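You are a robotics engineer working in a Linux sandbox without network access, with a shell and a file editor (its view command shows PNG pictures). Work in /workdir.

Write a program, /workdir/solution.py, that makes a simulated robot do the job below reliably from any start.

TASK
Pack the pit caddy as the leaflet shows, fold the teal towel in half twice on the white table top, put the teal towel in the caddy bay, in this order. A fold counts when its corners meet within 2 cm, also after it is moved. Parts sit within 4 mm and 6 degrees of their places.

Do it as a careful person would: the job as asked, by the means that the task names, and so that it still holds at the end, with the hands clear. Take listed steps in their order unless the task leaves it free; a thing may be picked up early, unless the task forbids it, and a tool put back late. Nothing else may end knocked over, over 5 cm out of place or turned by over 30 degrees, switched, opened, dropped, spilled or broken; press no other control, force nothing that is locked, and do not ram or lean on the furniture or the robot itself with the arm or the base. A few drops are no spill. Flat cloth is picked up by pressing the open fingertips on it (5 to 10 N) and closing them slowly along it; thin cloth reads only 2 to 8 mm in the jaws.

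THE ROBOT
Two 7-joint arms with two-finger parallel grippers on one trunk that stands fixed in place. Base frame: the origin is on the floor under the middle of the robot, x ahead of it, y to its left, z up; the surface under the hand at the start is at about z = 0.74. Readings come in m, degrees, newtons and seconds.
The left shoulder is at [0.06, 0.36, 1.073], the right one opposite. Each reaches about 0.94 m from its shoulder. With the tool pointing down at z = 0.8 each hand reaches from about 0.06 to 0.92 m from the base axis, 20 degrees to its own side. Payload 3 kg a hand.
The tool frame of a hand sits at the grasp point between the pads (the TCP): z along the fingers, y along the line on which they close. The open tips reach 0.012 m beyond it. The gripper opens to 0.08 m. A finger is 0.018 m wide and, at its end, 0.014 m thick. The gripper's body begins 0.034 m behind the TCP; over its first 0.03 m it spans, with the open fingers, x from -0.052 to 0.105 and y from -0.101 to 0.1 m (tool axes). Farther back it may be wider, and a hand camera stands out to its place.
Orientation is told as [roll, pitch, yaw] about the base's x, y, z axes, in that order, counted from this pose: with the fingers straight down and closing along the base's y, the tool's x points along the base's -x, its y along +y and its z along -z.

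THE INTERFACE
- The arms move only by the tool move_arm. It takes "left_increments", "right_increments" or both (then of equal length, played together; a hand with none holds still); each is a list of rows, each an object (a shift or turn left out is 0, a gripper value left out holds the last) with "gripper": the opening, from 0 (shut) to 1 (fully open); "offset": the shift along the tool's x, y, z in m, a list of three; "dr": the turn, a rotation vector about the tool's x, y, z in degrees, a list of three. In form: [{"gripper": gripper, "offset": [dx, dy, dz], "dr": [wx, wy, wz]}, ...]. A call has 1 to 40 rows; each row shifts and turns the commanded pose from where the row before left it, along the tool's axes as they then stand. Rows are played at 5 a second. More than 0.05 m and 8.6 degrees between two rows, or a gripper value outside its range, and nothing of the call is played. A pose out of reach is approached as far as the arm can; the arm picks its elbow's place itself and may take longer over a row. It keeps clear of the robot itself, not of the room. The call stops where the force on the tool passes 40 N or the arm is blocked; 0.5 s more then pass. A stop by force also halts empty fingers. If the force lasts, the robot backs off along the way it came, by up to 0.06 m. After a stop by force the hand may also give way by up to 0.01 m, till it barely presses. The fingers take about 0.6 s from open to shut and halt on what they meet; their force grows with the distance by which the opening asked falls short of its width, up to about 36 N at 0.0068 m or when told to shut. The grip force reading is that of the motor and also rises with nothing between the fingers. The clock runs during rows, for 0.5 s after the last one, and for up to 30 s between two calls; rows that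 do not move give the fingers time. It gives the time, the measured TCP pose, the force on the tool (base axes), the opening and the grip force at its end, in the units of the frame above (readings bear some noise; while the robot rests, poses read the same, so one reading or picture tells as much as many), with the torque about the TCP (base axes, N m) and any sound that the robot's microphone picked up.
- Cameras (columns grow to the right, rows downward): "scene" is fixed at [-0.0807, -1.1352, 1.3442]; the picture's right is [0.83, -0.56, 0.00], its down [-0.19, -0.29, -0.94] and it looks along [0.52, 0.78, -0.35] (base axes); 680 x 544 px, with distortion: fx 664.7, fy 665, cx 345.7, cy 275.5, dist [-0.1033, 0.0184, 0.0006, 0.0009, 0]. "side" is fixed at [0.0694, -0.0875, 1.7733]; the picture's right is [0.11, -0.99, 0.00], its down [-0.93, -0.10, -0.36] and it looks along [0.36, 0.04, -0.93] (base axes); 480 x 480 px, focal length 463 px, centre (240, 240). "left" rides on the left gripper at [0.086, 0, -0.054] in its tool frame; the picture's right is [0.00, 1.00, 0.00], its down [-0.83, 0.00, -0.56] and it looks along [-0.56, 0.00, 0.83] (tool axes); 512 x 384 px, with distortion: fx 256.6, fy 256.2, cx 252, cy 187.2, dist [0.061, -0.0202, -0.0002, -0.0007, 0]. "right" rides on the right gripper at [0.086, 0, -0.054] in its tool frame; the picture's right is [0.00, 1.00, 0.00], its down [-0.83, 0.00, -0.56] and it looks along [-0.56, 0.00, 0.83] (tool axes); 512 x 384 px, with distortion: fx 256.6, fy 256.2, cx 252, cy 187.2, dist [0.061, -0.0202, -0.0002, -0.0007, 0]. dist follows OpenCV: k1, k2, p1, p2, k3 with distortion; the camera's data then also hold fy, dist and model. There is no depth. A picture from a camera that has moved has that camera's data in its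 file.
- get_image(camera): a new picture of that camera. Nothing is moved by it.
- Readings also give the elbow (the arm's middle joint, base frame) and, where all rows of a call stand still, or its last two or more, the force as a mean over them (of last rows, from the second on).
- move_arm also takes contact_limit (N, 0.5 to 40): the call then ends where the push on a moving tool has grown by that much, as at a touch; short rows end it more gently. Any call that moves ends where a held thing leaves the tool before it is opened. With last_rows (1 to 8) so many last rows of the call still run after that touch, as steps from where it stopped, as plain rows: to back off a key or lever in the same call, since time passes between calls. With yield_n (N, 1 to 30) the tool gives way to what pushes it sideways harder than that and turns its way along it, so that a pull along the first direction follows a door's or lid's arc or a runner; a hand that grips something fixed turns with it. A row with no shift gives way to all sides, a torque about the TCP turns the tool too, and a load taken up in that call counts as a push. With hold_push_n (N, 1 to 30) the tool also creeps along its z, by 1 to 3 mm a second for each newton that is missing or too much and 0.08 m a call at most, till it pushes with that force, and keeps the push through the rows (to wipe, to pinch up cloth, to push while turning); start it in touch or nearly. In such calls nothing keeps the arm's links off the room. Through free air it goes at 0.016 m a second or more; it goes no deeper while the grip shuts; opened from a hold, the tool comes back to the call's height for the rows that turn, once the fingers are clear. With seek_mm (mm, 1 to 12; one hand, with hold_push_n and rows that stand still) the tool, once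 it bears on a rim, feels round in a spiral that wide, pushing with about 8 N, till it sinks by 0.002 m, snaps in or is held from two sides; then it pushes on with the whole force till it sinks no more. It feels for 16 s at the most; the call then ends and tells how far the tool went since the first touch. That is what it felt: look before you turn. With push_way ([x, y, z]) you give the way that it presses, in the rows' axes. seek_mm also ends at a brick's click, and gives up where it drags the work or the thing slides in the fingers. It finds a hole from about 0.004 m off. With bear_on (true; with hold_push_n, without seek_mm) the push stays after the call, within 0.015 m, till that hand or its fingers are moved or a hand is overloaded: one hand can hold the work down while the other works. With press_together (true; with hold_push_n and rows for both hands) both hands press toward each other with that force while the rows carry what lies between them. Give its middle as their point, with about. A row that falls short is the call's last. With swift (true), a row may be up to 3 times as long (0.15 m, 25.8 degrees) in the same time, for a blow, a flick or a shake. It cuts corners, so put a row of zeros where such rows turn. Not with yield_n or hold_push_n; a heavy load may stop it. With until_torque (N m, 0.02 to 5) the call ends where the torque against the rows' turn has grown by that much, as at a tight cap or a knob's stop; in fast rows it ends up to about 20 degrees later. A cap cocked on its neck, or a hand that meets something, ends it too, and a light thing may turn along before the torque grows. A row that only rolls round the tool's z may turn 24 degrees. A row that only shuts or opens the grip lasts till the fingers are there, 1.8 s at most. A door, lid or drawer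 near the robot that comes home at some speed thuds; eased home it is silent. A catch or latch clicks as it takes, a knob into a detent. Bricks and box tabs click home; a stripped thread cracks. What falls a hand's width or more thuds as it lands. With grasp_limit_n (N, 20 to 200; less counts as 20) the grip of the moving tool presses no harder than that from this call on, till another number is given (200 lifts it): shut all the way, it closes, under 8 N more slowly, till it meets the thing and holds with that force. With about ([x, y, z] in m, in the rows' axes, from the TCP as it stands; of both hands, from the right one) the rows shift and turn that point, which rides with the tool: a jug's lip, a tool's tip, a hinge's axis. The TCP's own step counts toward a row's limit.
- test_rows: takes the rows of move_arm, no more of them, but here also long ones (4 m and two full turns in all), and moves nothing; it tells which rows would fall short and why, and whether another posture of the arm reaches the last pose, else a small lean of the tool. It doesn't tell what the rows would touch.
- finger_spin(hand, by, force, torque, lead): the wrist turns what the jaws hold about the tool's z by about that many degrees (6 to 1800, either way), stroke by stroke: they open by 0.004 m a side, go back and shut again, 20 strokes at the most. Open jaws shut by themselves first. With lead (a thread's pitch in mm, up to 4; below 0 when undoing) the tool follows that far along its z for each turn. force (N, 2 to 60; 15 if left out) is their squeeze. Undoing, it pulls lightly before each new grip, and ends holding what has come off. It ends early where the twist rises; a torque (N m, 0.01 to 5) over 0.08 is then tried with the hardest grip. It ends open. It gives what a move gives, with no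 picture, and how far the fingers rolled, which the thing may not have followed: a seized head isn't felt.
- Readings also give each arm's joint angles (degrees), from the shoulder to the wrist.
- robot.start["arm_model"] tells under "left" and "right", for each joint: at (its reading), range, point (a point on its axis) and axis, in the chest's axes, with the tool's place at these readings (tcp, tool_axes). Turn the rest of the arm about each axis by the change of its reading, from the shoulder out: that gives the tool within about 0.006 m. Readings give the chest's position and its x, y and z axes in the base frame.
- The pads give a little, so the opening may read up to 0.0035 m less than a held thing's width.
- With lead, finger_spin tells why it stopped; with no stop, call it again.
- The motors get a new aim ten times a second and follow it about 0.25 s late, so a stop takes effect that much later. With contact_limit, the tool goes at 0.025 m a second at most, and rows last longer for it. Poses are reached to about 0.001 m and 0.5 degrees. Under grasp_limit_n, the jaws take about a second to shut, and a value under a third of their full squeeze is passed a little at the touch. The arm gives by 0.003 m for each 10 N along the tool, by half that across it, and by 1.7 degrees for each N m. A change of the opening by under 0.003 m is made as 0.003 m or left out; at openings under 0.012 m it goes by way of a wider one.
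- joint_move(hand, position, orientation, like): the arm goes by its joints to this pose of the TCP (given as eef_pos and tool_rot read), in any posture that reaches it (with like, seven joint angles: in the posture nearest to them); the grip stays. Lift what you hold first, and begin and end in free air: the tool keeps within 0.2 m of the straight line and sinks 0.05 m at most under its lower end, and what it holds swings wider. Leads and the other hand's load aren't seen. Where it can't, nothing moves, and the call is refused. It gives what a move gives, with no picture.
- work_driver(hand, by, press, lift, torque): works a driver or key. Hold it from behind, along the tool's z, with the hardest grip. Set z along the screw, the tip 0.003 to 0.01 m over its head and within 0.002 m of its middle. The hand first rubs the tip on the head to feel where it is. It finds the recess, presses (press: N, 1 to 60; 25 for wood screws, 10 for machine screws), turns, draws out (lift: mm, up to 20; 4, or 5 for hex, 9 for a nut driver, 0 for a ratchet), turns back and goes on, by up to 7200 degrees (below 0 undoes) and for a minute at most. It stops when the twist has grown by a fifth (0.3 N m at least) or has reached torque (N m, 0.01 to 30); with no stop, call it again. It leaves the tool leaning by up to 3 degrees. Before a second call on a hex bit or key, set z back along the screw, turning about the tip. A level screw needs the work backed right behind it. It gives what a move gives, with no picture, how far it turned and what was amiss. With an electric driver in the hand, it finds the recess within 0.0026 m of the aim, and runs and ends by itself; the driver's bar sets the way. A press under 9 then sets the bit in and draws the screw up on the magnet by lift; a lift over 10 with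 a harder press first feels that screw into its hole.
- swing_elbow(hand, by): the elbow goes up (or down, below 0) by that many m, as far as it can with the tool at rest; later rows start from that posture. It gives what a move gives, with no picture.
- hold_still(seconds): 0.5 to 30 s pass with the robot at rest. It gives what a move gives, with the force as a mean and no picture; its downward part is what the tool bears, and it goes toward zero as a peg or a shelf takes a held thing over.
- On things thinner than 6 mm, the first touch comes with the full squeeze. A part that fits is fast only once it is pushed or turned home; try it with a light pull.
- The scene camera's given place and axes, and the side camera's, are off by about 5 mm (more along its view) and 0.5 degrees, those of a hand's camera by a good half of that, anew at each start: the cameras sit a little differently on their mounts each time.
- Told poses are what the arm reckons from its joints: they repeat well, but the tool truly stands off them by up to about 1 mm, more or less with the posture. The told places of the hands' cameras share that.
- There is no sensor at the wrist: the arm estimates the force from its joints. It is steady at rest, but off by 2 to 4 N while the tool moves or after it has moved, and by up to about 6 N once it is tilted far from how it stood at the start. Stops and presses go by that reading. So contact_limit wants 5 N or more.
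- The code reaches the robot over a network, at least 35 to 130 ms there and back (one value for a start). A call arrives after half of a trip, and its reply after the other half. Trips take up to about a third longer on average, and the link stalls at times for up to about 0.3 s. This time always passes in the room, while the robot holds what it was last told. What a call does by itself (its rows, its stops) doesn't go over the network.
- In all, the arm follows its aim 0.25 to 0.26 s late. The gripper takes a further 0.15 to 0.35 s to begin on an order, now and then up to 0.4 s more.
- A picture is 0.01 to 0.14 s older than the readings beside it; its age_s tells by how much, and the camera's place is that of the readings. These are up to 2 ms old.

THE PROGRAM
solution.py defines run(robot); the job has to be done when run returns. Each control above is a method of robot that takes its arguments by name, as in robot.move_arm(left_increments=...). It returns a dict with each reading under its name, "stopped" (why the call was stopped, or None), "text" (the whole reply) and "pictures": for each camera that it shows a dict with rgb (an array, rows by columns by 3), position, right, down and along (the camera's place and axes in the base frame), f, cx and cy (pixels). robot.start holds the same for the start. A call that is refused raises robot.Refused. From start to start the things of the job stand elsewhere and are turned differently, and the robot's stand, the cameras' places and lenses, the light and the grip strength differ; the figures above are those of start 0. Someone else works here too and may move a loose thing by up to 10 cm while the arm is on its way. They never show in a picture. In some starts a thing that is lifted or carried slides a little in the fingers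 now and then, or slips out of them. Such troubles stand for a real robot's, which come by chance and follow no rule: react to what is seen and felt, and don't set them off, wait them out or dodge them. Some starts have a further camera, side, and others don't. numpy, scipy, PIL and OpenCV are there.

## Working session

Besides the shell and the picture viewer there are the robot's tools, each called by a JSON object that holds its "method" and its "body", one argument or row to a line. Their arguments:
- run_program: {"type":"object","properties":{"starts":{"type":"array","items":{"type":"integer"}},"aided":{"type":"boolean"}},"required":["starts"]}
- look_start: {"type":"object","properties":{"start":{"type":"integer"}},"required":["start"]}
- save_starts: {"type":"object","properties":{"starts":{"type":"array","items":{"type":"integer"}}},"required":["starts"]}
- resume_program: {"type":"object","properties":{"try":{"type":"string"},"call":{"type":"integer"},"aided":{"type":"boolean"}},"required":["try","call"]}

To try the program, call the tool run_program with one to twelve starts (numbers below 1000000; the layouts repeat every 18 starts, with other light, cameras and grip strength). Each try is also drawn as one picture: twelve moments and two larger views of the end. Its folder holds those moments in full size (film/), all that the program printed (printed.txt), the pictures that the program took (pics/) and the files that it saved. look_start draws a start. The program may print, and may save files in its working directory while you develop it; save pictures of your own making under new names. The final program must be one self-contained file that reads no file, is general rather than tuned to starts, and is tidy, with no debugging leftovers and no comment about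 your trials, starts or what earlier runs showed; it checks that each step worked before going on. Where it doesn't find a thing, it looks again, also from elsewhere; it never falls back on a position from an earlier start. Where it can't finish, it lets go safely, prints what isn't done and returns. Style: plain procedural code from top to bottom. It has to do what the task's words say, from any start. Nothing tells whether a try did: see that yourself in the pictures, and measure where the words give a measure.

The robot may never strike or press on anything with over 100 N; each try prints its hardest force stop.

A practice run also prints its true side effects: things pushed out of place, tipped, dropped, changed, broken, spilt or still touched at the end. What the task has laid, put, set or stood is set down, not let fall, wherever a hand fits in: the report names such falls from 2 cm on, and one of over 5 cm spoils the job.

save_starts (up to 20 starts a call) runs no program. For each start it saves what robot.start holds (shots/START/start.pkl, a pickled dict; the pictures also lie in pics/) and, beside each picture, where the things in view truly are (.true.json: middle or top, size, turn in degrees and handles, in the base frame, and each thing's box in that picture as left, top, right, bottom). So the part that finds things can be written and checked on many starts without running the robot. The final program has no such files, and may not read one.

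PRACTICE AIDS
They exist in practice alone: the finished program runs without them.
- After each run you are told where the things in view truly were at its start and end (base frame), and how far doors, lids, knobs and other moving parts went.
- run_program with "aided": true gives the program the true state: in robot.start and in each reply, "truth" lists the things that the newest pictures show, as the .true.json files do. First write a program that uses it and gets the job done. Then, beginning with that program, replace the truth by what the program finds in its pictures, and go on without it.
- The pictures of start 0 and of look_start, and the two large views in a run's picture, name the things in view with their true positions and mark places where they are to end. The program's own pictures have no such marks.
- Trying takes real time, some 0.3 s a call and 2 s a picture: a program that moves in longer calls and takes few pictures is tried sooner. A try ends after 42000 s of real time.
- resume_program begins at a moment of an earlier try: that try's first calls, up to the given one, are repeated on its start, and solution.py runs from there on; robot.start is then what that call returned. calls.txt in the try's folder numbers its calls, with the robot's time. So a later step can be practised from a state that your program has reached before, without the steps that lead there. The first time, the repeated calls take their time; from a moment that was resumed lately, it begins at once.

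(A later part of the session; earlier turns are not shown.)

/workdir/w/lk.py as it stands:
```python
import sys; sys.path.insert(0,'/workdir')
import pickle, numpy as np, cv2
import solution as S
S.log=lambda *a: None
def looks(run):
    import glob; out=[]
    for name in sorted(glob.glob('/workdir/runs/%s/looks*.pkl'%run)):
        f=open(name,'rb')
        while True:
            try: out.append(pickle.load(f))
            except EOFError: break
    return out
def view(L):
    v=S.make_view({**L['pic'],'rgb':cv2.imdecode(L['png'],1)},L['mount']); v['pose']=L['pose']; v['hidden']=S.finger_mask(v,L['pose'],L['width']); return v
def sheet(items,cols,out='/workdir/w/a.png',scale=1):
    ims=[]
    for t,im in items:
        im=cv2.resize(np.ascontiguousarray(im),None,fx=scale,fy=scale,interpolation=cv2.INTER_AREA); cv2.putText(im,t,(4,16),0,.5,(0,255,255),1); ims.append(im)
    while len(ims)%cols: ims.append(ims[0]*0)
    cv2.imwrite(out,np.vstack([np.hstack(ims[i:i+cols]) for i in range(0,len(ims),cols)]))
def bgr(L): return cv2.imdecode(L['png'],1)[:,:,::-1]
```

```bash
cd /workdir; cat src/j_fold.py src/y_run.py
```

```text
# ---------------------------------------------------------------- folding the towel
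# Each fold is made by lifting the towel along its fold line, so that the halves hang side by side,
# and sweeping it down on the table with the fold leading.

# The towel after each fold: its size along the fold and across it, and how ragged its outline may be.
STRIP = (TOWEL_LONG + 0.003, TOWEL_SHORT / 2, 0.0125)
PACKET = (TOWEL_SHORT / 2 + 0.002, TOWEL_LONG / 2 + 0.007, 0.0125)
LOOP_OPENING, LOOP_OUT, LOOP_PITCH, LOOP_TURN, LOOP_LIFT = 0.045, 0.004, -15, 18, 0.095
RIDGE_REACH, RIDGE_TIPS, RIDGE_PITCH, RIDGE_SLOPE = 0.108, 0.042, -40, 22
GATE = np.array([BAY[0], -CADDY_HALF[1] - 0.065])
SCOOP_OPENING, SCOOP_ROLL, DRAW_LIFT = 0.03, 7, 0.147
FAIRLY_OPEN, NEAT_TIP = 0.08, 0.005
MOST_ROUNDS = 120


def sweep_course(hang, end, drag=0.0):
    """The course for laying a fold; dragging it on at half its height unrolls the ends."""
    return np.array([[0, hang + 0.025], [0.8 * hang, 0.72 * hang], [0.95 * hang + drag, 0.58 * hang],
                     [1.45 * hang + drag, end + 0.01], [1.45 * hang + drag + 0.02, end]])


def ridge_ways(first, loop, outward):
    """The poses for the second fold: one hand pinches the loop and lifts it, the other takes the ridge that rises."""
    second, out = OTHER[first], np.concatenate([outward, np.zeros(outward.shape[:-1] + (4,))], -1)
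    pinch = fingertips_down(loop + LOOP_OUT * outward, wrist_yaw(first, loop, heading(-outward))[0], LOOP_PITCH)
    take = raised(fingertips_down(loop - RIDGE_REACH * outward,
                                  wrist_yaw(second, loop, heading(outward))[0], RIDGE_PITCH), RIDGE_TIPS)
    lifted = pinch + [0, 0, LOOP_LIFT, 0, LOOP_TURN, 0]
    waiting, coming = take + [0, 0, 0.06, 0, 14, 0] - 0.07 * out, take + [0, 0, 0.04, 0, 7, 0] - 0.04 * out
    return {first: np.stack([pinch, lifted, lifted], -2), second: np.stack([waiting, coming, take], -2)}


def ridge_effort(first, loop, outward):
    crossed = np.maximum(-SIDE[first] * outward[..., 1] - 0.35, 0)
    tight = 0.39 * cramped(first, loop) + 0.8 * cramped(OTHER[first], loop - RIDGE_REACH * outward)
    return np.maximum(effort(ridge_ways(first, loop, outward)), 0.6 + tight) + 10 * crossed


def strip_lays(pitches, spacing, lead):
    """The ways of laying the first fold, with this lead if it can be, rated also by how well the second can follow."""
    lays, things = [], cKDTree(obstacles())
    for drag, cost in ((0.065, 0.0), (0.03, 0.3), (0.0, 0.7)):
        course = sweep_course(TOWEL_SHORT / 2 - 0.02, 0.012, drag)
        frames, costs = free_frames(np.arange(-60, 61, 10), [-1, 1], course[-1, 0] - 0.03, TOWEL_LONG + 0.02)
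        if len(frames):
            loops = frames[:, :2] + 0.015 * travel(frames)
            later = np.min([ridge_effort(hand, loops, travel(frames)) for hand in HANDS], axis=0)
            around = frames[:, None, :2] + np.array([[-0.28], [-0.2], [0.12]]) * travel(frames)[:, None]
            crowded = things.query(np.insert(around, 2, state["table"] + 0.1, axis=2))[0].min(axis=1) < 0.05
            costs += cost + 2 * np.maximum(later, 0.6) + 2 * (later > 1) + crowded + 1.5 * (frames[:, 3] != lead)
            lays += rate_lays(frames, costs, HANDS, spacing, course, [[pitches[hand]] for hand in HANDS])
    return lays


def fold_along(robot, first, second):
    """Folds the spread towel along its length, given the ends of a flat long hem; False if the arms can't.

    The half with that hem goes underneath, where it can't be checked later.
    """
    inward, cloud = left_of(unit(second - first)), obstacles()
    ends = dict(zip(HANDS, sorted((first, second), key=lambda end: -end[1])))
    middles = {hand: ends[hand] + (TOWEL_SHORT / 2 - 0.002) * inward for hand in HANDS}
    across = unit(ends["left"] - ends["right"])
    lead = np.sign(inward @ left_of(across))

    def pose_at(hand, edge):
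        spot = edge - SIDE[hand] * across * 0.012
        return fingertips_down(spot, wrist_yaw(hand, spot, heading(across) - 90 - 90 * SIDE[hand])[0], pitches[hand])

    options = []
    for pitches in (dict(zip(HANDS, pair)) for pair in sorted(product(NIP_PITCHES + (24,), repeat=2), key=max)):
        options.append((pitches, {hand: pose_at(hand, middles[hand]) for hand in HANDS}))
    for pitches, poses in sorted(options, key=lambda option: max(effort(approach(option[1])), 0.75)):
        if (all(can_nip(*item) for item in poses.items()) and free_hands(poses.values(), cloud)
                and strip_lays(pitches, TOWEL_LONG - 0.04, lead) and can_approach(robot, poses)):
            break
    else:
        return False
    if move(robot, approach(poses), opening=NIP_OPENING):
        return True
    for hand in HANDS:
        view, outward = look(robot, hand), SIDE[hand] * across
        edge, base = edge_near(view, middles[hand], outward), edge_near(view, ends[hand] - 0.03 * outward, -inward)
        if edge is None:
            return False
        poses[hand] = pose_at(hand, edge if base is None else edge + 0.7 * inward * ((base - ends[hand]) @ inward))
    nip(robot, poses)
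    missed = {hand: pose for hand, pose in poses.items() if not has_cloth(hand)}
    leave_cloth(robot, list(missed), NIP_OPENING)
    if take_cloth(robot, missed, []) and lift(robot, HANDS, 0.185):
        spacing = pull_taut(robot, TOWEL_LONG)
        ways = all(map(has_cloth, HANDS)) and reach_lay(robot, strip_lays(pitches, spacing, lead))
        if ways and not move(robot, ways, step=0.014):
            leave_cloth(robot, HANDS)
            state.update(folds=1, towel=state["towel"] - 0.05 * state["way"])
            return True
    give_up(robot)
    return True


def neat_strip(views, outline):
    """The middle and the outward way of the strip's folded side; None unless its corners meet at both ends."""
    corners = rectangle_of(outline)[0]
    if all(roughness(views, outline, tip) < 1 for tip in corners[np.argsort(corners @ state["way"])[:2]]):
        return loop_of(outline, state["way"], *STRIP)
    return None


def packet_lays(pitches, spacing):
    """The ways of laying the second fold so that it points at the end of the caddy's bay."""
    course = sweep_course(TOWEL_LONG / 2 - 0.022, 0.014)
    before, aside, askew, lead = lattice(span(0.07, 0.19, 0.02), span(-0.04, 0.1, 0.02), np.arange(-30, 31, 10), [-1, 1]).T
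    way = direction(state["caddy"][2] + 90 + askew)
    ends = in_caddy(GATE)[:2] - way * before[:, None] - left_of(way) * aside[:, None]
    frames = np.c_[ends, heading(way * lead[:, None]), lead]
    rim = lattice(np.linspace(-course[-1, 0], 0, 4), [-0.08, 0.08])
    room = room_at(ends[:, None] + way[:, None] * rim[:, :1] + left_of(way)[:, None] * rim[:, 1:]).min(axis=1)
    swing = np.abs(frames[:, 2] + 90 - heading(state["aim"]["left"] - state["aim"]["right"]) % 360)
    costs = 0.006 * np.abs(askew) + 0.5 * np.abs(aside) / before + 0.001 * np.abs(wrap(swing)) + 3 * np.abs(before - 0.12)
    fit = (room > 0.01) & (np.abs(frames[:, 2]) < 115) & (np.abs(aside) < 0.6 * before)
    return rate_lays(frames[fit], costs[fit], HANDS, spacing, course, pitches, apart=0.04)


def pinch_loop(robot, hand, loop, outward):
    """Pinches both layers of the strip at its fold, reaching a little farther in after each miss."""
    for deeper in (0.0, 0.003, 0.006):
        if nip(robot, {hand: ridge_ways(hand, loop - deeper * outward, outward)[hand][0]}) and has_cloth(hand, 3):
            return True
        leave_cloth(robot, [hand], LOOP_OPENING)
    return False


def take_ridge(robot, first, loop, outward):
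    """Gets hold of the strip's fold line with both hands and brings it level; False if a hand misses."""
    second, ways = OTHER[first], ridge_ways(first, loop, outward)
    if not pinch_loop(robot, first, loop, outward):
        return False
    if go(robot, first, ways[first][1], step=0.01):
        note(robot.swing_elbow(hand=first, by=0.2))
        if go(robot, first, ways[first][1], step=0.01):
            return False
    for lower in (0.0, 0.012):
        if go(robot, second, *raised(ways[second][1:], -lower), step=0.025, opening=0.08):
            return False
        note(robot.move_arm(**{second + "_increments": [{"gripper": part} for part in (0.7, 0.45, 0.2, 0.0)]}))
        if has_cloth(second, 4):
            pivot, pose = (raised(state["aim"][hand], 0.135) for hand in (first, second))
            tilt = Rotation.from_rotvec(np.r_[left_of(outward), 0] * RIDGE_SLOPE, degrees=True)
            level = {first: [np.r_[pivot[:4], -16, pivot[5]]],
                     second: [np.r_[pivot[:3] + tilt.apply(pose[:3] - pivot[:3]), 0, -20, pose[5]]]}
            return move(robot, level, step=0.015) in (None, "out of reach")
        set_jaws(robot, second, 0.08)
    return False


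def fold_across(robot, loop, outward):
    """Folds the strip in half, given the middle of its folded side; False if the arms can't."""
    cloud = obstacles()
    for first in sorted(HANDS, key=lambda hand: ridge_effort(hand, loop, outward)):
        ways = ridge_ways(first, loop, outward)
        lead_in = approach({hand: raised(way[0], 0 if hand == first else -0.1) for hand, way in ways.items()}, 0.17)
        if (ridge_effort(first, loop, outward) < 1.15 and effort(lead_in) < 1.15
                and all(free_hands([*lead_in[hand], *ways[hand]], cloud, 0.08) for hand in HANDS)
                and in_reach(robot, {hand: [*lead_in[hand], *raised(ways[hand], 0.003)] for hand in HANDS})):
            break
    else:
        return False
    if move(robot, lead_in, opening=LOOP_OPENING):
        return True
    note(robot.swing_elbow(hand=OTHER[first], by=0.2))
    seen = edge_near(look(robot, first), loop, outward)
    if seen is None:
        return False
    if take_ridge(robot, first, seen, outward) and all(map(has_cloth, HANDS)):
        aims = state["aim"]
        lays = packet_lays([[aims[hand][4], -25] for hand in HANDS], length((aims["left"] - aims["right"])[:2]))
        ways = reach_lay(robot, lays)
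        if ways and not move(robot, ways, step=0.014):
            leave_cloth(robot, HANDS)
            hems = np.sign(left_of(state["way"]) @ (aims[OTHER[first]] - aims[first])[:2])
            state.update(folds=2, towel=state["towel"] - 0.08 * state["way"], hems=hems)
            return True
    give_up(robot)
    return True


def smooth_towel(robot, views, outline):
    """Strokes the corners that may be curled if the towel is spread or folded once; returns how it looks then."""
    if state["folds"] == 1 and loop_of(outline, state["way"], *STRIP[:2], 0.03):
        tips, lacks = rectangle_of(outline)[0], np.zeros(4)
        rough = [(tip - tips.mean(axis=0)) @ state["way"] < 0
                 and (roughness(views, outline, tip) > 0.75 or length(outline - tip).min() > 0.012) for tip in tips]
    elif area_of(outline) > FAIRLY_OPEN:
        tips, lacks = tips_of(outline)
        rough = ((lacks > NEAT_TIP) | ((tips - tips.mean(axis=0)) @ state["way"] > 0)) & (lacks.max() < 0.09)
    else:
        return views, outline
    sides = unit(np.roll(tips, -1, axis=0) - tips)
    for k in sorted(np.flatnonzero(rough), key=lambda k: tips[k, 1]):
        smooth_corner(robot, tips[k], unit(sides[k - 1] - sides[k]), np.clip(2 * lacks[k] + 0.018, 0.07, 0.13))
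    return see_towel(robot) if any(rough) else (views, outline)


def fold_towel(robot):
    """Spreads the towel till it lies flat and folds it twice, starting anew whenever a fold isn't neat."""
    while state["rounds"] < MOST_ROUNDS:
        state["rounds"] += 1
        views, outline = smooth_towel(robot, *see_towel(robot))
        strip = state["folds"] == 1 and neat_strip(views, outline)
        hems = sorted(free_hems(outline, state["way"]), key=lambda hem: hem.sum(axis=0) @ state["way"])
        flat = [hem for hem in hems if lies_flat(outline, hem, state["way"])]
        if not (strip and fold_across(robot, *strip) or flat and fold_along(robot, *flat[0])):
            corners = [corner for hem in hems for corner in hem_corners(outline, hem)] + corners_of(outline, views)
            hands, spacing, flaps = lift_towel(robot, outline, corners)
            if hands:
                lay_flat(robot, hands, spacing, flaps)
        if state["folds"] == 2:
            return
    raise Unfinished("the towel could not be folded neatly and put in the bay")


# ---------------------------------------------------------------- putting the towel away

def see_packet(robot):
    """Looks straight down at the folded towel and the caddy; returns the view and the towel's outline, if it shows."""
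    stand_back(robot)
    x, y = state["towel"]
    for ahead in (0.055, 0.11):
        place = np.r_[max(x + ahead, 0.42), (2 * y + state["caddy"][1]) / 3, state["table"] + SAFE_HEIGHT]
        view = look_from(robot, "left", np.r_[place, 0, 25, 0])
        outline = towel_outline([view], *work_area(), height=0.004)
        if outline is not None and follow_caddy(view):
            state["towel"] = centre_of(outline)
            break
    return view, outline


def draw_packet(robot, loop, outward, course):
    """Scoops up the packet's fold and draws it along a course of places in the caddy's frame and heights.

    Most of the packet stays on what it lies on, which keeps the layers together.
    """
    roll = np.radians(SCOOP_ROLL)
    spots = np.array([in_caddy(spot)[:2] for spot in course[:, :2]])
    yaws = segment(wrap(heading(outward) - 90), state["caddy"][2], len(course) + 1)[1:]

    def way_for(loop, pitch):
        scoop = fingertips_down(loop + outward * (0.0095 - SCOOP_OPENING / 2), wrap(heading(outward) - 90), pitch)
        scoop += [0, 0, ground_at(loop) + roll * (SCOOP_OPENING / 2 + FINGERTIP[2]), -SCOOP_ROLL, 0, 0]
        return np.vstack([scoop, fingertips_down(spots, yaws, pitch) + course[:, 2:] * np.eye(6)[2]])

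    cloud = obstacles()
    for pitch in sorted((-15, 12, 20), key=lambda pitch: max(effort({"left": way_for(loop, pitch)}), 0.5)):
        way = way_for(loop, pitch)
        if free_hands(way, cloud, SCOOP_OPENING, 0.002) and in_reach(robot, {"left": [raised(way[0], 0.12), *way]}):
            break
    else:
        return False
    if hop(robot, {"left": raised(way[0], 0.12)}, opening=SCOOP_OPENING):
        return False
    loop = edge_near(look(robot, "left"), loop, outward)
    if loop is None:
        return False
    way = way_for(loop, pitch)
    done = nip(robot, {"left": way[0]}, -outward) and has_cloth("left", 4)
    if done:
        way[0] = raised(state["aim"]["left"], 0.01)
        done = not any(go(robot, "left", *stretch, step=0.012) for stretch in np.array_split(way, 2))
        state["way"] = direction(state["aim"]["left"][5] + 90)
    done = done and has_cloth("left")
    leave_cloth(robot, ["left"], 0.026)
    return done


def corners_meet(robot, view, outline):
    """Looks at the packet's four corners also from near, with the left hand as low as it is free."""
    corners, cloud, views = rectangle_of(outline)[0], obstacles(), [view]
    k = (corners @ (state["hems"] * left_of(state["way"]) - state["way"])).argmax()
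    outward = unit(corners[k] - corners[k - 2])
    for height, inside in product(span(0.065, 0.165, 0.025), (0.124, 0.08)):
        place = corners[k] - inside * outward
        pose = np.r_[place, state["table"] + height, 0, 0, wrist_yaw("left", place, heading(outward))[0]]
        way = [at_height(state["aim"]["left"], 0.2), at_height(pose, 0.2), pose]
        if free_hands([pose, raised(pose, 0.04)], cloud, 0.08) and in_reach(robot, {"left": way}):
            go(robot, "left", *way, opening=0.08)
            views.append(look(robot, "left"))
            go(robot, "left", way[1])
            break
    return roughness(views, outline, corners[k]) < 1


def stow_course(grip, lined_up):
    """The course on which the packet is drawn up to the bay's end, or from there over the wall into the bay."""
    if lined_up:
        over = np.array([[-0.165, 0.07], [-0.14, 0.085], [-0.10, 0.10], [-0.04, 0.11], [0.02, 0.11], [0.06, 0.07],
                         [0.086, 0.018]])
        return np.c_[np.full(len(over), BAY[0]), over][over[:, 0] > min(grip[1] + 0.015, 0.08)]
    goal = np.r_[GATE[0], max(GATE[1] - 0.02, grip[1] + 0.05)]
    return np.c_[goal - np.outer([1.3, 0.5, 0], unit(goal - grip)) * DRAW_LIFT, [DRAW_LIFT, 0.65 * DRAW_LIFT, 0.014]]


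def stow_towel(robot):
    """Draws the packet up to the bay's end and then into it, looking at it after each step; False if it isn't neat."""
    lined_up = False
    for _ in range(9):
        view, outline = see_packet(robot)
        if outline is None:
            break
        in_bay = (np.abs(caddy_spots(outline) - BAY) < BAY_HALF + 0.002).all()
        packet = loop_of(outline, state["way"], *PACKET[:2], 0.0085 if in_bay else PACKET[2])
        if packet is None or (lined_up or in_bay) and not corners_meet(robot, view, outline):
            break
        if in_bay:
            return True
        if draw_packet(robot, *packet, stow_course(caddy_spots(packet[0] - 0.02 * packet[1]), lined_up)):
            state["towel"], lined_up = state["aim"]["left"][:2] - 0.08 * state["way"], True
    return False


def pack_towel(robot):
    chart_table(robot)
    fold_towel(robot)
    while not stow_towel(robot):
        fold_towel(robot)


def run(robot):
    state.update(aim={}, pose={}, width={}, mount={}, table=0.74, walls=np.ones(2), caddy=None, seats=make_seats(),
                 parts=[], failed=[], heaps={}, folds=0, way=np.zeros(2), spans=[], rounds=0,
                 dice=np.random.default_rng(0))
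    note(robot.start)
    try:
        first_looks(robot)
        pack_caddy(robot)
        pack_towel(robot)
        check_caddy(robot)
    except Unfinished as trouble:
        print("Not done:", trouble)
    except robot.Refused as refusal:
        print("Not done: the job broke off because the robot refused a move:", refusal)
        give_up(robot)
    if state["caddy"] is not None:
        park(robot)
```

```bash
cd /workdir/w; python3 seq.py 104 2>&1 | cut -c1-600 | head -80; cat e5.py; ls /workdir | head -30
```

```text
04_start102 . one 30 h 31 S+-++ h F(7,7) Xr[3.6,4.9] T13 T10 B8 | DONE
104_start83 . 34 29 S++++ 31 S++++ h 33 S++++ h 37 S++++ h F(27,11)n++(11,9) Xr[4.3,4.7] T25 T24 B12 | DONE
104_start87 . 33 22 33 S++++ h 33 S++++ h F(5,53)n+(12,50) Xl[3.2,4.4] T53 T52n | 15 35 S++++ h 35 S++++ h F(43,41)n++(46,42)n 35 39 35 S++++ h F(15,3)+(12,2) Xl[3.6,4.4] T26 T22n | one 35 35 S++++ 35 S++++ h 32 S++++ h 37 S++++ h 38 S+++ h 35 S+++ h 35 S++++ h 35 S++++ h 35
104_start88 . one 34 S++++ 34 S++++ h F(55,18)n++(54,18) Xr[4.8,7.5] T58 | 14 33 18 S++++ 37 S++++ h F(22,31)++(29,29) Xr[3.4,3.4] T30 | one 32 38 20 S++++ 21 S++++ 24 S++ h F(13,18) Xr[4.4,4.8] T50 | 14 34 45 21 S++++ 24 29 S+++ h 34
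104_start89 . one one 28 30 23 S++++ 30 S++++ 35 S++++ 34 S++++ h F(9,5)n+(8,5) Xl[4.0,4.4] T17 T15 B15 | DONE
104_start90 . one one 37 27 20 39 35 S++++ h F(5,4)+(6,6) Xl[3.2,5.0] T20 T15 B8 | DONE
104_start91 . one 42 18 28 29 S++++ 35 S++++ h F(11,15) Xr[3.2,4.0] T29 T25n | one l 21 35 h 35 S++++ h F(2,21) Xl[3.4,4.0] T25 T23 B22 | DONE
104_start92 . one 36 h 35 S++++ h F(10,7) Xr[2.9,3.8] T19 T18 B9 | DONE
104_start93 . one 29 16 S++++ 36 S+++ h F(8,10) Xl[4.0,4.7] T17 | one 44 21 30 S++++ one 40 20 27 28 23 S++++ 22 S++++ 32 S++++ h 38 S++++ h 33 S++-+ h F(18,52)n++(10,49)n 38 19 31 S++++ 38 S++++ h F
104_start95 . one 36 30 S++++ h F(34,20) Xl[2.7,80.0] giveup 34 34 45 23 S++++ 31 S++++ h F(43,6) Xl[2.6,80.0] giveup 34 34 S+++ h F(9,24)+(8,8) Xl[5.6,5.5] T22 T21 B17 | DONE
104_start97 . 28 22 one 33 32 S++++ h F giveup(32,268) 22 S++-+ h 25 S++++ 34 S++++ h 36 S++++ h F(36,4)n+(26,11)n 37 S+++ h F(30,3)n+(28,7)n 36 36 h 34 35 h 42 32 31 23 30 S++++ 33 S++++ 32 S++++ h 34 S++++ 36
104_start99 . 24 32 44 22 34 S+++ h F(16,9)+(8,9) Xl[3.0,5.1] giveup 16 29 30 33 S+-++ h F(20,8)+(26,9) Xr[3.9,4.3] T12 T13 B19n | one 38 h 35 S+++ h F(10,34)n+(11,22) Xl[3.2,5.3] T32 T28n | 16 13 28 22 30 S++++ 34 S+++ h F(19,15)+(18,15)n 38

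# ---- batch: own verifier decides, truth logged
ROUNDS = 26
def tgap(robot, tag):
    c = truth_corners(); w = state["way"]
    if c is None or not w.any(): log("GAP", tag, "none"); return 1.0
    d = c - c.mean(0); g = length(c[:, None] - c).max()
    log("GAP", tag, round(g * 1000), np.round(np.c_[d[:, :2] @ w, d[:, :2] @ left_of(w) * -state["hems"], c[:, 2] - .74] * 1000).ravel()); return g
_tr = take_ridge
def take_ridge(robot, first, *a):
    r = _tr(robot, first, *a)
    log("RIDGE", first, r, state["width"], state["pose"]); return r
_sp = see_packet
def see_packet(robot):
    v, o = _sp(robot); _D["bay"] = o is not None and (np.abs(caddy_spots(o) - BAY) < BAY_HALF + 0.002).all()
    _D["g"] = tgap(robot, "bay" if _D["bay"] else "table")
    return v, o
for _n in ("roughness", "rise_at", "shade_step", "corners_meet", "sits_in"): _wrap(_n, args=False)
_st = stow_towel
def stow_towel(robot):
    r = _st(robot); log("STOWED", r, _D["g"]); return r
_ft = pack_towel
def pack_towel(robot):
    state["rounds"] = MOST_ROUNDS - ROUNDS; log("PACKED"); _ft(robot); log("DONE")
    print("rounds", state["rounds"] - MOST_ROUNDS + ROUNDS, "gap", _D["g"])

_wrap("smooth_corner"); _wrap("stroke")
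build.sh
ckpt
pics
runs
shots
solution.py
src
start0
w
```

```bash
cd /workdir/w; cat t74.py; for r in 104 103 102 101; do python3 t74.py $r 2>&1 | cut -c1-220; done | head -120
```

```text
import sys,re,glob,numpy as np
from see2 import entries
def arr(s): return np.array([float(x) for x in re.findall(r'-?\d+\.?\d*(?:e-?\d+)?',s)])
for d in sorted(sum((glob.glob('/workdir/runs/%s*'%a) for a in sys.argv[1:]),[])):
    run=d.split('/')[-1]; line=None
    for l in entries(run):
        w=l.split()
        if len(w)<3: continue
        if w[2]=='RIDGE': print(run[-3:],'X',w[3],*(arr(w[5])[::1 if w[3]=='left' else -1]*1000).round(1)) if 'True' in w[4] else 0
        if w[2] in('GAP','STOWED') and line: print(line); line=None
        if w[2]=='GAP' and w[4]!='none':
            c=arr(l[l.index('['):]).reshape(4,3); D=np.linalg.norm(c[:,None]-c,axis=2)
            line='   %4s %s%2s f1 %2d f2 %2d | '%(w[0],w[3][0],w[4],max(D[0,1],D[2,3]),max(D[0,3],D[1,2]))+' '.join('%3d,%3d,%2d'%tuple(p) for p in c)
        elif line and w[2]=='RECT': line+=' | '+' '.join('%d'%x for x in arr(l[l.index('['):l.index(']')]))+' '+l[l.index(']')+1:].split()[0]+(' NO' if 'None' in l else '')
        elif line and w[2] in('rise_at','shade_step'): line+=' %s%d'%(w[2][0],1000*float(w[4]))
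102 X right 3.6 4.9
    630 t13 f1  8 f2 10 |  -1,  2, 2   7,  1, 1  -1, -4, 5  -5,  1, 4 | 197 139 202 137 3.2
    653 t10 f1  7 f2  8 |  -1,  1, 1   6,  0, 1  -1, -3, 4  -3,  1, 4 | 201 139 197 136 2.6 r10 s22 s26
    677 b 8 f1  5 f2  5 |  -1,  1, 6   4, -1, 5   0, -2, 8  -3,  2, 8 | 204 140 204 140 2.9 r13 s21 s20
t83 X right 4.3 4.7
    937 t25 f1 20 f2 24 |  -3, -2, 6  17, -2, 7  -7,  2,11  -7,  2, 5 | 199 141 197 136 3.4
    955 t24 f1 21 f2 23 |  -5, -2, 7  16, -6, 7  -5,  3,11  -6,  4, 6 | 199 143 196 137 2.8 r11 s17 s22
    978 b12 f1  7 f2 12 |  -1, -3,12   6, -3,10  -3,  3,16  -3,  4,11 | 204 145 200 138 2.9 r16 s15 s18
t87 X left 3.2 4.4
    795 t53 f1 52 f2 43 |   5,-14, 1 -11, -1, 1 -15,-12, 5  20, 27, 6 | 201 136 199 140 7.5
    813 t52 f1 51 f2 47 |   1,-15, 1 -12,  0, 1 -12,-11, 5  24, 26, 6 | 201 137 197 140 6.2 r7 s91 s27
t87 X left 3.6 4.4
   1252 t26 f1 12 f2 26 |  -8,  0,20  -3,  3,12   0, -1, 7  11, -2, 2 | 195 140 201 136 3.4
   1270 t22 f1 10 f2 21 |  -5,  2,20  -3,  2,12  -1, -1, 7   8, -3, 3 | 194 137 203 137 2.3 r18 s20 s17
t88 X right 4.8 7.5
    609 t58 f1 48 f2 58 | -12, -1, 1  24, 32, 2   5,-23, 1 -17, -8, 2 | 204 156 202 131 11.9 NO
t88 X right 3.4 3.4
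    888 t30 f1 29 f2 25 |  -9,  9, 6  -2, -4,23  -1,-16, 1  12, 10, 1 | 195 143 202 154 7.5 NO
t88 X right 4.4 4.8
   1236 t50 f1 35 f2 49 |  24,-12, 1  -3, 11, 3 -11, -3, 6 -10,  5,33 | 206 158 199 140 17 NO
t89 X left 4.0 4.4
    989 t17 f1 12 f2 16 |  10, -1, 1  -2,  0, 1  -6,  0, 5  -2,  0,12 | 197 137 200 139 3.5
   1007 t15 f1 10 f2 15 |   8, -2, 1  -2,  0, 1  -5,  1, 7  -2,  1,12 | 199 137 197 138 2.1 r13 s31 s21
   1037 b15 f1  6 f2 15 |   6, -4, 5   0, -2, 5  -4,  2,10  -2,  4,15 | 203 140 204 140 2.4 r18 s32 s14
t90 X left 3.2 5.0
    728 t20 f1 12 f2 20 |  -2,  3, 1  10,  7, 1  -5, -7, 1  -3, -4, 1 | 204 149 199 136 10.4
    746 t15 f1  9 f2 15 |  -1,  4, 1   8,  5, 1  -4, -5, 2  -3, -3, 1 | 202 147 199 135 7.9 r8 s34 s30
    770 b 8 f1  5 f2  9 |  -1,  2, 6   4,  3, 5  -2, -3, 8  -1, -2, 6 | 201 147 203 135 5.2 r11 s29 s22
t91 X right 3.2 4.0
    933 t29 f1 21 f2 22 |  -6,-10,20  -8,  1, 6  10, 13,13   4, -4, 1 | 202 140 202 136 7.5
    952 t25 f1 23 f2 25 |  -5, -7,25  -7,  1, 8  11, 10,17   2, -5, 1 | 203 140 200 136 6.5 r23 s28 s39
t91 X left 3.4 4.0
   1251 t25 f1 21 f2 24 |  11, -5, 1  -7,  4, 4  -6, -6, 5   1,  7,20 | 202 138 199 138 3
   1269 t23 f1 21 f2 23 |   9, -6, 2  -8,  5, 5  -5, -5, 5   4,  6,21 | 204 138 197 139 2.5 r14 s28 s24
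   1291 b22 f1 21 f2 22 |   4, -4, 7  -6,  4,11  -4, -6,12   6,  7,26 | 204 143 203 137 2.9 r19 s30 s22
t92 X right 2.9 3.8
    758 t19 f1 18 f2 15 |  -3, -3, 6  -4,  1, 2  -5,  5, 1  12, -3, 1 | 197 143 205 135 3.7
    781 t18 f1 17 f2 16 |  -4,  2, 5  -1,  2, 3  -3,  4, 2   9, -8, 1 | 199 142 198 134 2.8 r5 s19 s26
    805 b 9 f1  7 f2  9 |  -2,  1,10  -2,  1, 8  -2,  0, 6   5, -3, 5 | 204 141 202 137 2.8 r10 s21 s19
t93 X left 4.0 4.7
    602 t17 f1 13 f2 17 |  -2,-10, 3  -6,  0, 2  -2,  8, 1  10,  2, 1 | 193 148 203 138 13.4 NO
t95 X left 5.6 5.5
   1216 t22 f1 21 f2 21 |  -7, 11, 1  13,  3, 2  -3, -9,10  -4, -4, 7 | 201 147 197 137 7.8
   1234 t21 f1 16 f2 16 |  -4, 11, 2   8,  0, 1  -1, -7,12  -2, -3,10 | 200 146 199 137 7.4 r12 s15 s24
   1264 b17 f1  8 f2 14 |  -2,  8, 7   4,  2, 6  -1, -5,18  -1, -4,15 | 203 148 203 139 5.8 r16 s16 s21
t99 X left 3.0 5.1
t99 X right 3.9 4.3
    861 t12 f1  8 f2 11 |   4, -5, 1   0,  1, 1  -5, -1, 4   1,  4, 7 | 196 140 198 140 4.3
    879 t13 f1  8 f2 13 |   2, -6, 1  -2,  1, 1  -3,  1, 5   2,  5, 8 | 197 141 199 139 4.5 r8 s80 s63
    902 b19 f1 10 f2 18 |   3, -8, 5  -2, -1, 5  -3, -1,10   1,  9,12 | 202 143 202 141 3.6 r9 s94 s75
t99 X left 3.2 5.3
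   1105 t32 f1 27 f2 24 |  11, -3, 1  -9, 16, 1  -4, -8, 1   3, -5,23 | 202 145 198 140 9.2
   1121 t28 f1 24 f2 24 |   7, -4, 1  -9, 14, 5  -1, -9, 5   4, -1,24 | 201 144 196 140 6.1 r21 s27 s19
t70 X right 3.9 5.1
    732 t10 f1 10 f2  7 |   5, -1, 4  -3,  1, 4  -4, -3, 6   3,  4, 9 | 197 139 200 136 4.2
    750 t12 f1 12 f2  9 |   2, -3, 5  -4,  0, 4  -4, -3, 7   5,  5, 9 | 198 138 200 138 3.6 r11 s79 s40
t80 X right 3.1 4.3
    931 t19 f1 19 f2 12 |  -6,  1, 2  -1, -1, 4  10, -7, 2  -3,  7, 5 | 201 139 197 141 6.7
    947 t19 f1 19 f2 10 |  -5,  0, 4   0, -1, 4   9, -6, 3  -5,  7, 6 | 201 139 194 141 6.5 r11 s29 s24
    968 b13 f1 12 f2  6 |  -2,  1, 6   0, -1, 8   4, -5, 6  -2,  6, 8 | 206 139 200 142 3.9 r16 s33 s22
t81 X left 3.9 5.0
    542 t16 f1 15 f2  9 |  -6,  5, 2   9,  0, 1   0, -3, 4  -4, -2, 1 | 200 146 199 137 7.3
    558 t 9 f1  8 f2  6 |  -4,  4, 1   4,  0, 1   2, -2, 4  -1, -2, 1 | 198 143 200 139 5.8 r11 s28 s17
    581 b 7 f1  4 f2  6 |  -3,  3, 6   1,  1, 5   1, -1, 8   0, -3, 5 | 204 146 201 139 5.9 r13 s36 s17
t84 X left 3.3 4.4
    976 t36 f1 35 f2 28 | -13,  0, 5  11, -6, 3  -6,-12,25   8, 17, 9 | 200 142 207 138 6.6
    995 t35 f1 35 f2 28 | -13,  1, 5   9, -8, 2  -7, -9,25  10, 17, 8 | 201 142 205 139 7.6 r22
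t84 X left 4.1 4.4
   1634 t39 f1 29 f2 39 |  -7,-12, 5  -6, -8, 1  -6,  3, 1  19, 18, 1 | 200 149 199 137 11.4
   1654 t37 f1 27 f2 37 |  -6,-12, 6  -4, -8, 1  -6,  2, 1  17, 17, 1 | 199 148 201 138 9.2 r6 s30 s21
   1679 b13 f1  6 f2 11 |  -2, -5,11   1, -4, 5  -2,  6, 5   3,  3, 5 | 203 147 203 139 5.4 r10 s33 s17
t85 X left 2.9 3.6
t85 X left 3.1 12.0
   1613 t188 f1 145 f2 128 |  14,-29, 9  -3,115, 1 -10,-13,13  -2,-73,10 | 201 220 219 143 28.2 NO
t85 X right 3.6 4.8
   2112 t22 f1 15 f2 22 |  -6,  2,14  -2, 10,10  -3, -5, 7  12, -7, 5 | 202 144 201 136 4.9
   2130 t22 f1 13 f2 20 |  -5,  4,12  -1, 10,11  -4, -6, 7   9, -8, 4 | 202 144 199 138 4.4 r13 s33 s24
   2153 b21 f1  9 f2 18 |  -5,  4,16   2, 11,16  -1, -7,11   4, -8, 7 | 203 146 201 139 3.3 r16 s26 s22
t86 X left 4.2 4.7
    607 t15 f1 13 f2 13 |  -3,  3, 1   9, -2, 1  -2, -2, 8  -4,  0, 7 | 199 139 202 138 2.3
    624 t15 f1 14 f2 13 |  -3,  4, 2   8, -5, 1  -1,  0, 9  -4,  2, 8 | 201 139 199 137 2.3 r7 s22 s31
    648 b10 f1  7 f2 10 |  -2,  2, 7   4, -2, 5   0,  0,14  -2,  1,13 | 204 139 203 140 2.2 r12 s22 s23
t71 X right 4.0 4.7
t71 X left 4.0 4.7
   1448 t26 f1 17 f2 24 |  -8,  5, 1   9,  5, 1   3,-10,19  -4, -1,12 | 203 152 195 135 14.4 NO
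t72 X left 5.1 5.1
    541 t19 f1 14 f2 19 |  -6,  0, 9  -5,  5, 4  -2, -3, 3  12, -3, 2 | 198 143 200 138 3.9
    560 t18 f1 13 f2 18 |  -5,  1, 9  -6,  3, 4  -1, -3, 4  12,  0, 2 | 197 142 199 138 4.7
    580 p18 f1 13 f2 18 |  -5,  1, 8  -6,  3, 4  -1, -3, 3  12,  0, 2
    602 b10 f1  5 f2  9 |  -2,  1,14  -2,  3,11   0, -3,11   5, -2, 8 | 199 144 206 138 3.6
t74 X left 4.2 4.4
t75 X left 3.2 4.2
    565 t22 f1 19 f2 14 |   0, -6, 1  -8,  3, 2  -5,  4, 1  14, -1, 1 | 196 141 203 137 9.8
    581 t13 f1 10 f2  9 |   0, -6, 1  -5,  3, 3  -2,  3, 1   7,  0, 1 | 196 144 203 138 10
    607 b14 f1 14 f2  8 |   7, -5, 7  -5,  3, 7  -5,  2, 6   2,  1, 5 | 203 143 203 140 6.6
t76 X right 3.4 4.7
t78 X right 4.4 4.8
    647 t23 f1 14 f2 23 |  -4, -5,11   1,  0,24   5,  0, 1  -2,  5, 7 | 202 139 198 138 3.5
    663 t24 f1 16 f2 24 |  -3, -5,12   4,  3,25   3, -1, 1  -4,  3, 8 | 199 141 197 137 3.3
    684 p21 f1 14 f2 21 |  -2, -5, 9   2,  1,22   4,  0, 1  -4,  3, 6
    701 b22 f1 14 f2 22 |  -3, -4,14   2,  1,27   4, -1, 5  -3,  3,11 | 203 143 202 138 3.8
    715 p22 f1 14 f2 22 |  -3, -4,14   2,  1,27   4, -1, 5  -3,  3,11
t62 X left 3.3 4.6
   1557 t21 f1 14 f2 21 |  -8,  2,18   0,  2,22   2,  3, 1   5, -7,11 | 198 139 195 133 6.3
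   1574 t19 f1  8 f2 15 |  -5,  4, 3  -3,  8, 9   6, -2, 1   2, -9, 2 | 197 146 198 136 10.6 NO
t63 X left 4.9 13.8
t63 X right 3.8 4.9
   1718 t19 f1 14 f2 16 |  11, -1, 1  -3,  3, 1  -8,  1, 7   0, -2,13 | 198 140 201 140 2.9
   1743 t14 f1 11 f2 14 |   8,  0, 1  -3,  1, 2  -5,  0, 7   1, -2,13 | 197 140 201 141 2.2
   1759 b12 f1  6 f2 12 |   3,  1, 5  -3,  2, 7  -3,  0,13   2, -2,17 | 202 142 201 140 3.1
   1778 b13 f1  7 f2 12 |   4,  1, 5  -2,  0, 7  -3, -1,11   1,  0,17 | 202 139 201 142 2.8
t65 X left 3.0 4.2
    927 t19 f1 19 f2 12 |  -6, -2, 5   0, -5, 7   9, -3, 1  -3, 10, 8 | 203 143 200 138 6.3
    956 t22 f1 17 f2 15 |  -4, -3, 5   0, -9, 4   7, -1, 1  -3, 12, 8 | 201 149 199 137 9.6 NO
t65 X right 2.6 4.7
   1181 t18 f1 13 f2 17 |  -2,  5,11  -5,  1, 9  -3, -3, 1  10, -3, 1 | 194 143 204 136 7.1
   1207 t17 f1 10 f2 16 |  -1,  4,15  -4,  0,13  -3, -3, 4   7, -1, 1 | 199 142 200 137 7.1 NO
t65 X right 2.3 3.2
   1524 t63 f1 33 f2 46 |   2,  5, 1  26, 21,13  -6, -7,32 -22,-18, 5 | 217 161 213 134 21.4 NO
t66 X left 4.9 4.6
```

```bash
cd /workdir; cat w/ck.py | head -40; ls -d runs/* | awk -F'[/_]' '{print $2}' | sort -n | uniq -c | tail -12
```

```text
from lk import *
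run,n,i=sys.argv[1],int(sys.argv[2]),int(sys.argv[3])
L=[L for L in looks(run) if L['n']<=n][-1]; s=pickle.load(open('/workdir/runs/%s/state.pkl'%run,'rb')); s.update(L['state']); s['_id']=i; s['_way']=L['state']['way']; s['_folds']=L['state']['folds']
pickle.dump(s,open('/workdir/ckpt/%d.pkl'%i,'wb')); print(L['n'],L['by'],s['_way'],s['towel'])
      1 093
      1 094
      1 095
     12 096
     12 097
      1 098
      1 099
      1 100
      8 101
     10 102
      8 103
     12 104
```

```bash
cd /workdir; cat w/dev.py | head -120
```

```text
# ---------------- DEV instrumentation (not part of the final program)
import pickle as _pk, time as _tm, traceback as _tb, sys as _sys
np.set_printoptions(suppress=True, precision=4, linewidth=250)
_D = {"n": 0, "depth": 0, "looks": 0}
def _fmt(x):
    if isinstance(x, dict):
        if "foot" in x: return "<%s %s %s z%s y%.0f%s>" % (x["colour"], x["kind"], (x["foot"]*1000).round(1), np.degrees(x["axes"][:2,2]).round(1), heading(x["axes"][:,0]), " s%.2f" % x["score"] if "score" in x else "")
        if "raw" in x: return "view%s" % x.get("id", "")
        if "spot" in x: return "seat(%s %s %.3f)" % (x["colour"], x["kind"], x["rest"])
        return "{" + ",".join("%s:%s" % (k, _fmt(v)) for k, v in x.items()) + "}"
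    if isinstance(x, np.ndarray): return str(x.round(4)) if x.size < 13 else "arr%s" % (x.shape,)
    if isinstance(x, (list, tuple)): return "[" + ", ".join(map(_fmt, x[:12])) + "]"
    if isinstance(x, (float, np.floating)): return "%.4g" % x
    if hasattr(x, "move_arm"): return ""
    return str(x)
def log(*a):
    with open("log.txt", "a") as f: f.write("%4d %6.1f %s%s\n" % (_D["n"], state.get("reply", {}).get("t", 0), " " * _D["depth"], " ".join(map(_fmt, a))))
def _wrap(name, args=True, pre=False, extra=None):
    f = globals().get(name)
    if f is None: return
    def g(*a, **k):
        if pre: log(">", name, *(a if args else ()))
        _D["depth"] += 1; t = _tm.process_time()
        try: r = f(*a, **k)
        finally: _D["depth"] -= 1
        log(name, *(a if args and not pre else ()), "->", r, *(extra() if extra else ()), "cpu%.1f" % (_tm.process_time() - t) if _tm.process_time() - t > 1 else "")
        return r
    globals()[name] = g
_look = look
def look(robot, hand):
    v = _look(robot, hand); _D["looks"] += 1; v["id"] = "%d%s" % (_D["n"], hand[0])
    p = _D["pic"]
    with open("looks%s.pkl" % (_D["looks"] // 100 or ""), "ab") as f:
        _pk.dump(dict(n=_D["n"], hand=hand, by=_sys._getframe(1).f_code.co_name, pic={k: x for k, x in p.items() if k != "rgb"}, png=cv2.imencode(".png", p["rgb"])[1], pose=v["pose"], width=state["width"][hand], mount=state["mount"].get(hand), truth=_D.get("truth"),
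                      state={k: x for k, x in state.items() if k not in ("views", "reply", "heaps")}), f)
    return v
class _Robot:
    def __init__(s, r): s.r = r; s.start = r.start; s.Refused = r.Refused
    def __getattr__(s, name):
        f = getattr(s.r, name)
        def g(**k):
            _D["n"] += 1
            try: r = f(**k)
            except s.Refused as e: log("REFUSED", name, str(e)[:200]); raise
            if "truth" in r: _D["truth"] = r["truth"]
            if name == "get_image": _D["pic"] = r["pictures"][k["camera"]]
            elif name in ("swing_elbow", "joint_move"): log("SWING" if name[0] == "s" else "UNWIND", _sys._getframe(1).f_code.co_name, k["hand"], state["reply"][k["hand"] + "_elbow"], r[k["hand"] + "_elbow"], np.round(state["reply"][k["hand"] + "_joint angles"]), np.round(r[k["hand"] + "_joint angles"]))
            elif name == "test_rows":
                if "fall short" in r["text"]: log("short:", r["text"][:130].replace("\n", " "))
            else:
                snd = [l for l in r["text"].splitlines() if "sound" in l.lower() or "heard" in l.lower()]
                extra = [l for l in r["text"].splitlines() if "out of reach" in l or (l.split(":")[0] not in r and not l.startswith(("chest", "left_", "right_", "t:")))]
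                if "blocked" in str(r.get("stopped")): log("BLOCK", r["left_elbow"], r["right_elbow"], np.round(r["left_joint angles"]), np.round(r["right_joint angles"]))
                if extra and not r.get("stopped"): log("TEXT", " | ".join(extra)[:400])
                if r.get("stopped") or snd or "contact_limit" in k or "hold_push_n" in k:
                    log("STOP" if r.get("stopped") else "move", str(r.get("stopped")).replace("the force on the tool changed by as much as was asked","touch")[:330], snd, *[(h[0], np.array(r[h + "_eef_pos"]), np.array(r[h + "_force"]), r[h + "_gripper_width"], *((np.array(r[h + "_torque"]), np.array(r[h + "_tool_rot"])) if "hold_push_n" in k else ())) for h in HANDS if h + "_increments" in k])
            return r
        return g
for _n in ("find_caddy", "find_leaflet", "find_mount", "nothing_moved", "in_reach"): _wrap(_n, args=False)
for _n in ("refit_caddy",): _wrap(_n)
for _n in ("check_grip", "set_jaws"): _wrap(_n)
_wrap("plan_transfer", args=False)
for _n in ("fill_seat", "pick_up", "insert", "shift", "set_down"): _wrap(_n, pre=True)
_wrap("survey", extra=lambda: (len(state["views"]), state["parts"]))
_pl = part_likeness
def part_likeness(views, part, *a, **k):
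    r = _pl(views, part, *a, **k)
    if _sys._getframe(1).f_code.co_name in ("pick_up", "fill_seat") or (_sys._getframe(1).f_code.co_name == "nothing_moved" and r < 0.5): log("likeness", views, part, r)
    return r
_run = run
def run(robot):
    try: _run(_Robot(robot))
    except Exception: log(_tb.format_exc()); print(_tb.format_exc()[-600:])
    log("END", [s["filled"] for s in state["seats"]]); _pk.dump({k: x for k, x in state.items() if k not in ("views", "reply")}, open("state.pkl", "wb"))
    print("calls", _D["n"], "looks", _D["looks"], "filled", sum(s["filled"] for s in state["seats"]))
for _n in ("plan_lift", "free_hems"): _wrap(_n, args=False)
_wrap("reach_lay", args=False, extra=lambda: (state["way"], state["aim"]["left"].round(2), state["aim"]["right"].round(2)))
_wrap("nip", extra=lambda: (state["width"],))
for _n in ("pull_taut", "edge_near"): _wrap(_n)
for _n in ("fold_along", "fold_across", "take_ridge", "draw_packet", "give_up"): _wrap(_n, pre=True)
_wrap("lift_towel", args=False, pre=True); _wrap("lay_flat", pre=True)
_lo = loop_of
def loop_of(o, *a):
    r = _lo(o, *a); c, st = rectangle_of(o); log("RECT", (length(np.roll(c, -1, 0) - c) * 1000).round(), round(st * 1000, 1), "->", r); return r

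_wrap("take_corner", args=False)
def plane_img(v, lo, hi, res=.001):
    P = np.stack(np.broadcast_arrays(np.arange(hi[0], lo[0], -res)[:, None], np.arange(hi[1], lo[1], -res)[None], .742), -1)
    uv = project(v, P).astype(np.float32)
    return np.uint8(255 * np.clip(cv2.remap(v["rgb"], uv[..., 0], uv[..., 1], cv2.INTER_CUBIC)[:, :, ::-1] * .7, 0, 1) ** .7).copy()
def save_img(tag, im):
    _D["snaps"] = _D.get("snaps", 0) + 1; cv2.imwrite("s%02d_%s.png" % (_D["snaps"], tag), im)
def truth_corners():
    t = [t for t in (_D.get("truth") or []) if "towel" in t["name"]]
    return np.array(t[0]["own_corners"]) if t else None
def draw_outline(views, o, tag="see"):
    mid = (o.min(0) + o.max(0)) / 2; lo, hi, res = mid - .26, mid + .26, .0012
    im = plane_img(min(views, key=lambda v: length(v["at"][:2] - mid)), lo, hi, res)
    px = lambda p: (int((hi[1] - p[1]) / res), int((hi[0] - p[0]) / res))
    for p in o[::2]: cv2.circle(im, px(p), 0, (0, 255, 255), -1)
    for c in corners_of(o, views)[:7]:
        cv2.line(im, px(c["tip"]), px(c["tip"] + .03 * c["inward"]), (0, 0, 255), 1); cv2.putText(im, "%.2f%s" % (c["score"], "f" * int(c["flat"])), px(c["tip"] - .02 * c["inward"] + [0, .015]), 0, .45, (0, 0, 200), 1)
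    tc = truth_corners()
    if tc is not None:
        for k, p in enumerate(tc): cv2.circle(im, px(p), 3, (255, 0, 255), 1); cv2.putText(im, str(k), px(p + [0, -.005, 0]), 0, .4, (255, 0, 255), 1)
        log("TRUE", tc.ravel(), np.array([length(tc[i] - tc[j]) for i, j in ((0, 1), (1, 2), (2, 3), (3, 0), (0, 2), (1, 3))]).round(3))
    cv2.putText(im, "n%d mid %.2f %.2f area %.4f" % (_D["n"], *mid, area_of(o)), (4, im.shape[0] - 6), 0, .45, (255, 0, 0), 1)
    save_img(tag, im)
_to = towel_outline
def towel_outline(views, *a, **k):
    o = _to(views, *a, **k)
    if o is not None and _sys._getframe(1).f_code.co_name in ("see_towel", "see_packet"): draw_outline(views, o)
    return o

_pl2 = plan_lift
def plan_lift(robot, o, cs):
    picks, poses = _pl2(robot, o, cs)
    name = "s%02d_see.png" % _D["snaps"]; im = cv2.imread(name); hi = centre_of(o) + .26
```

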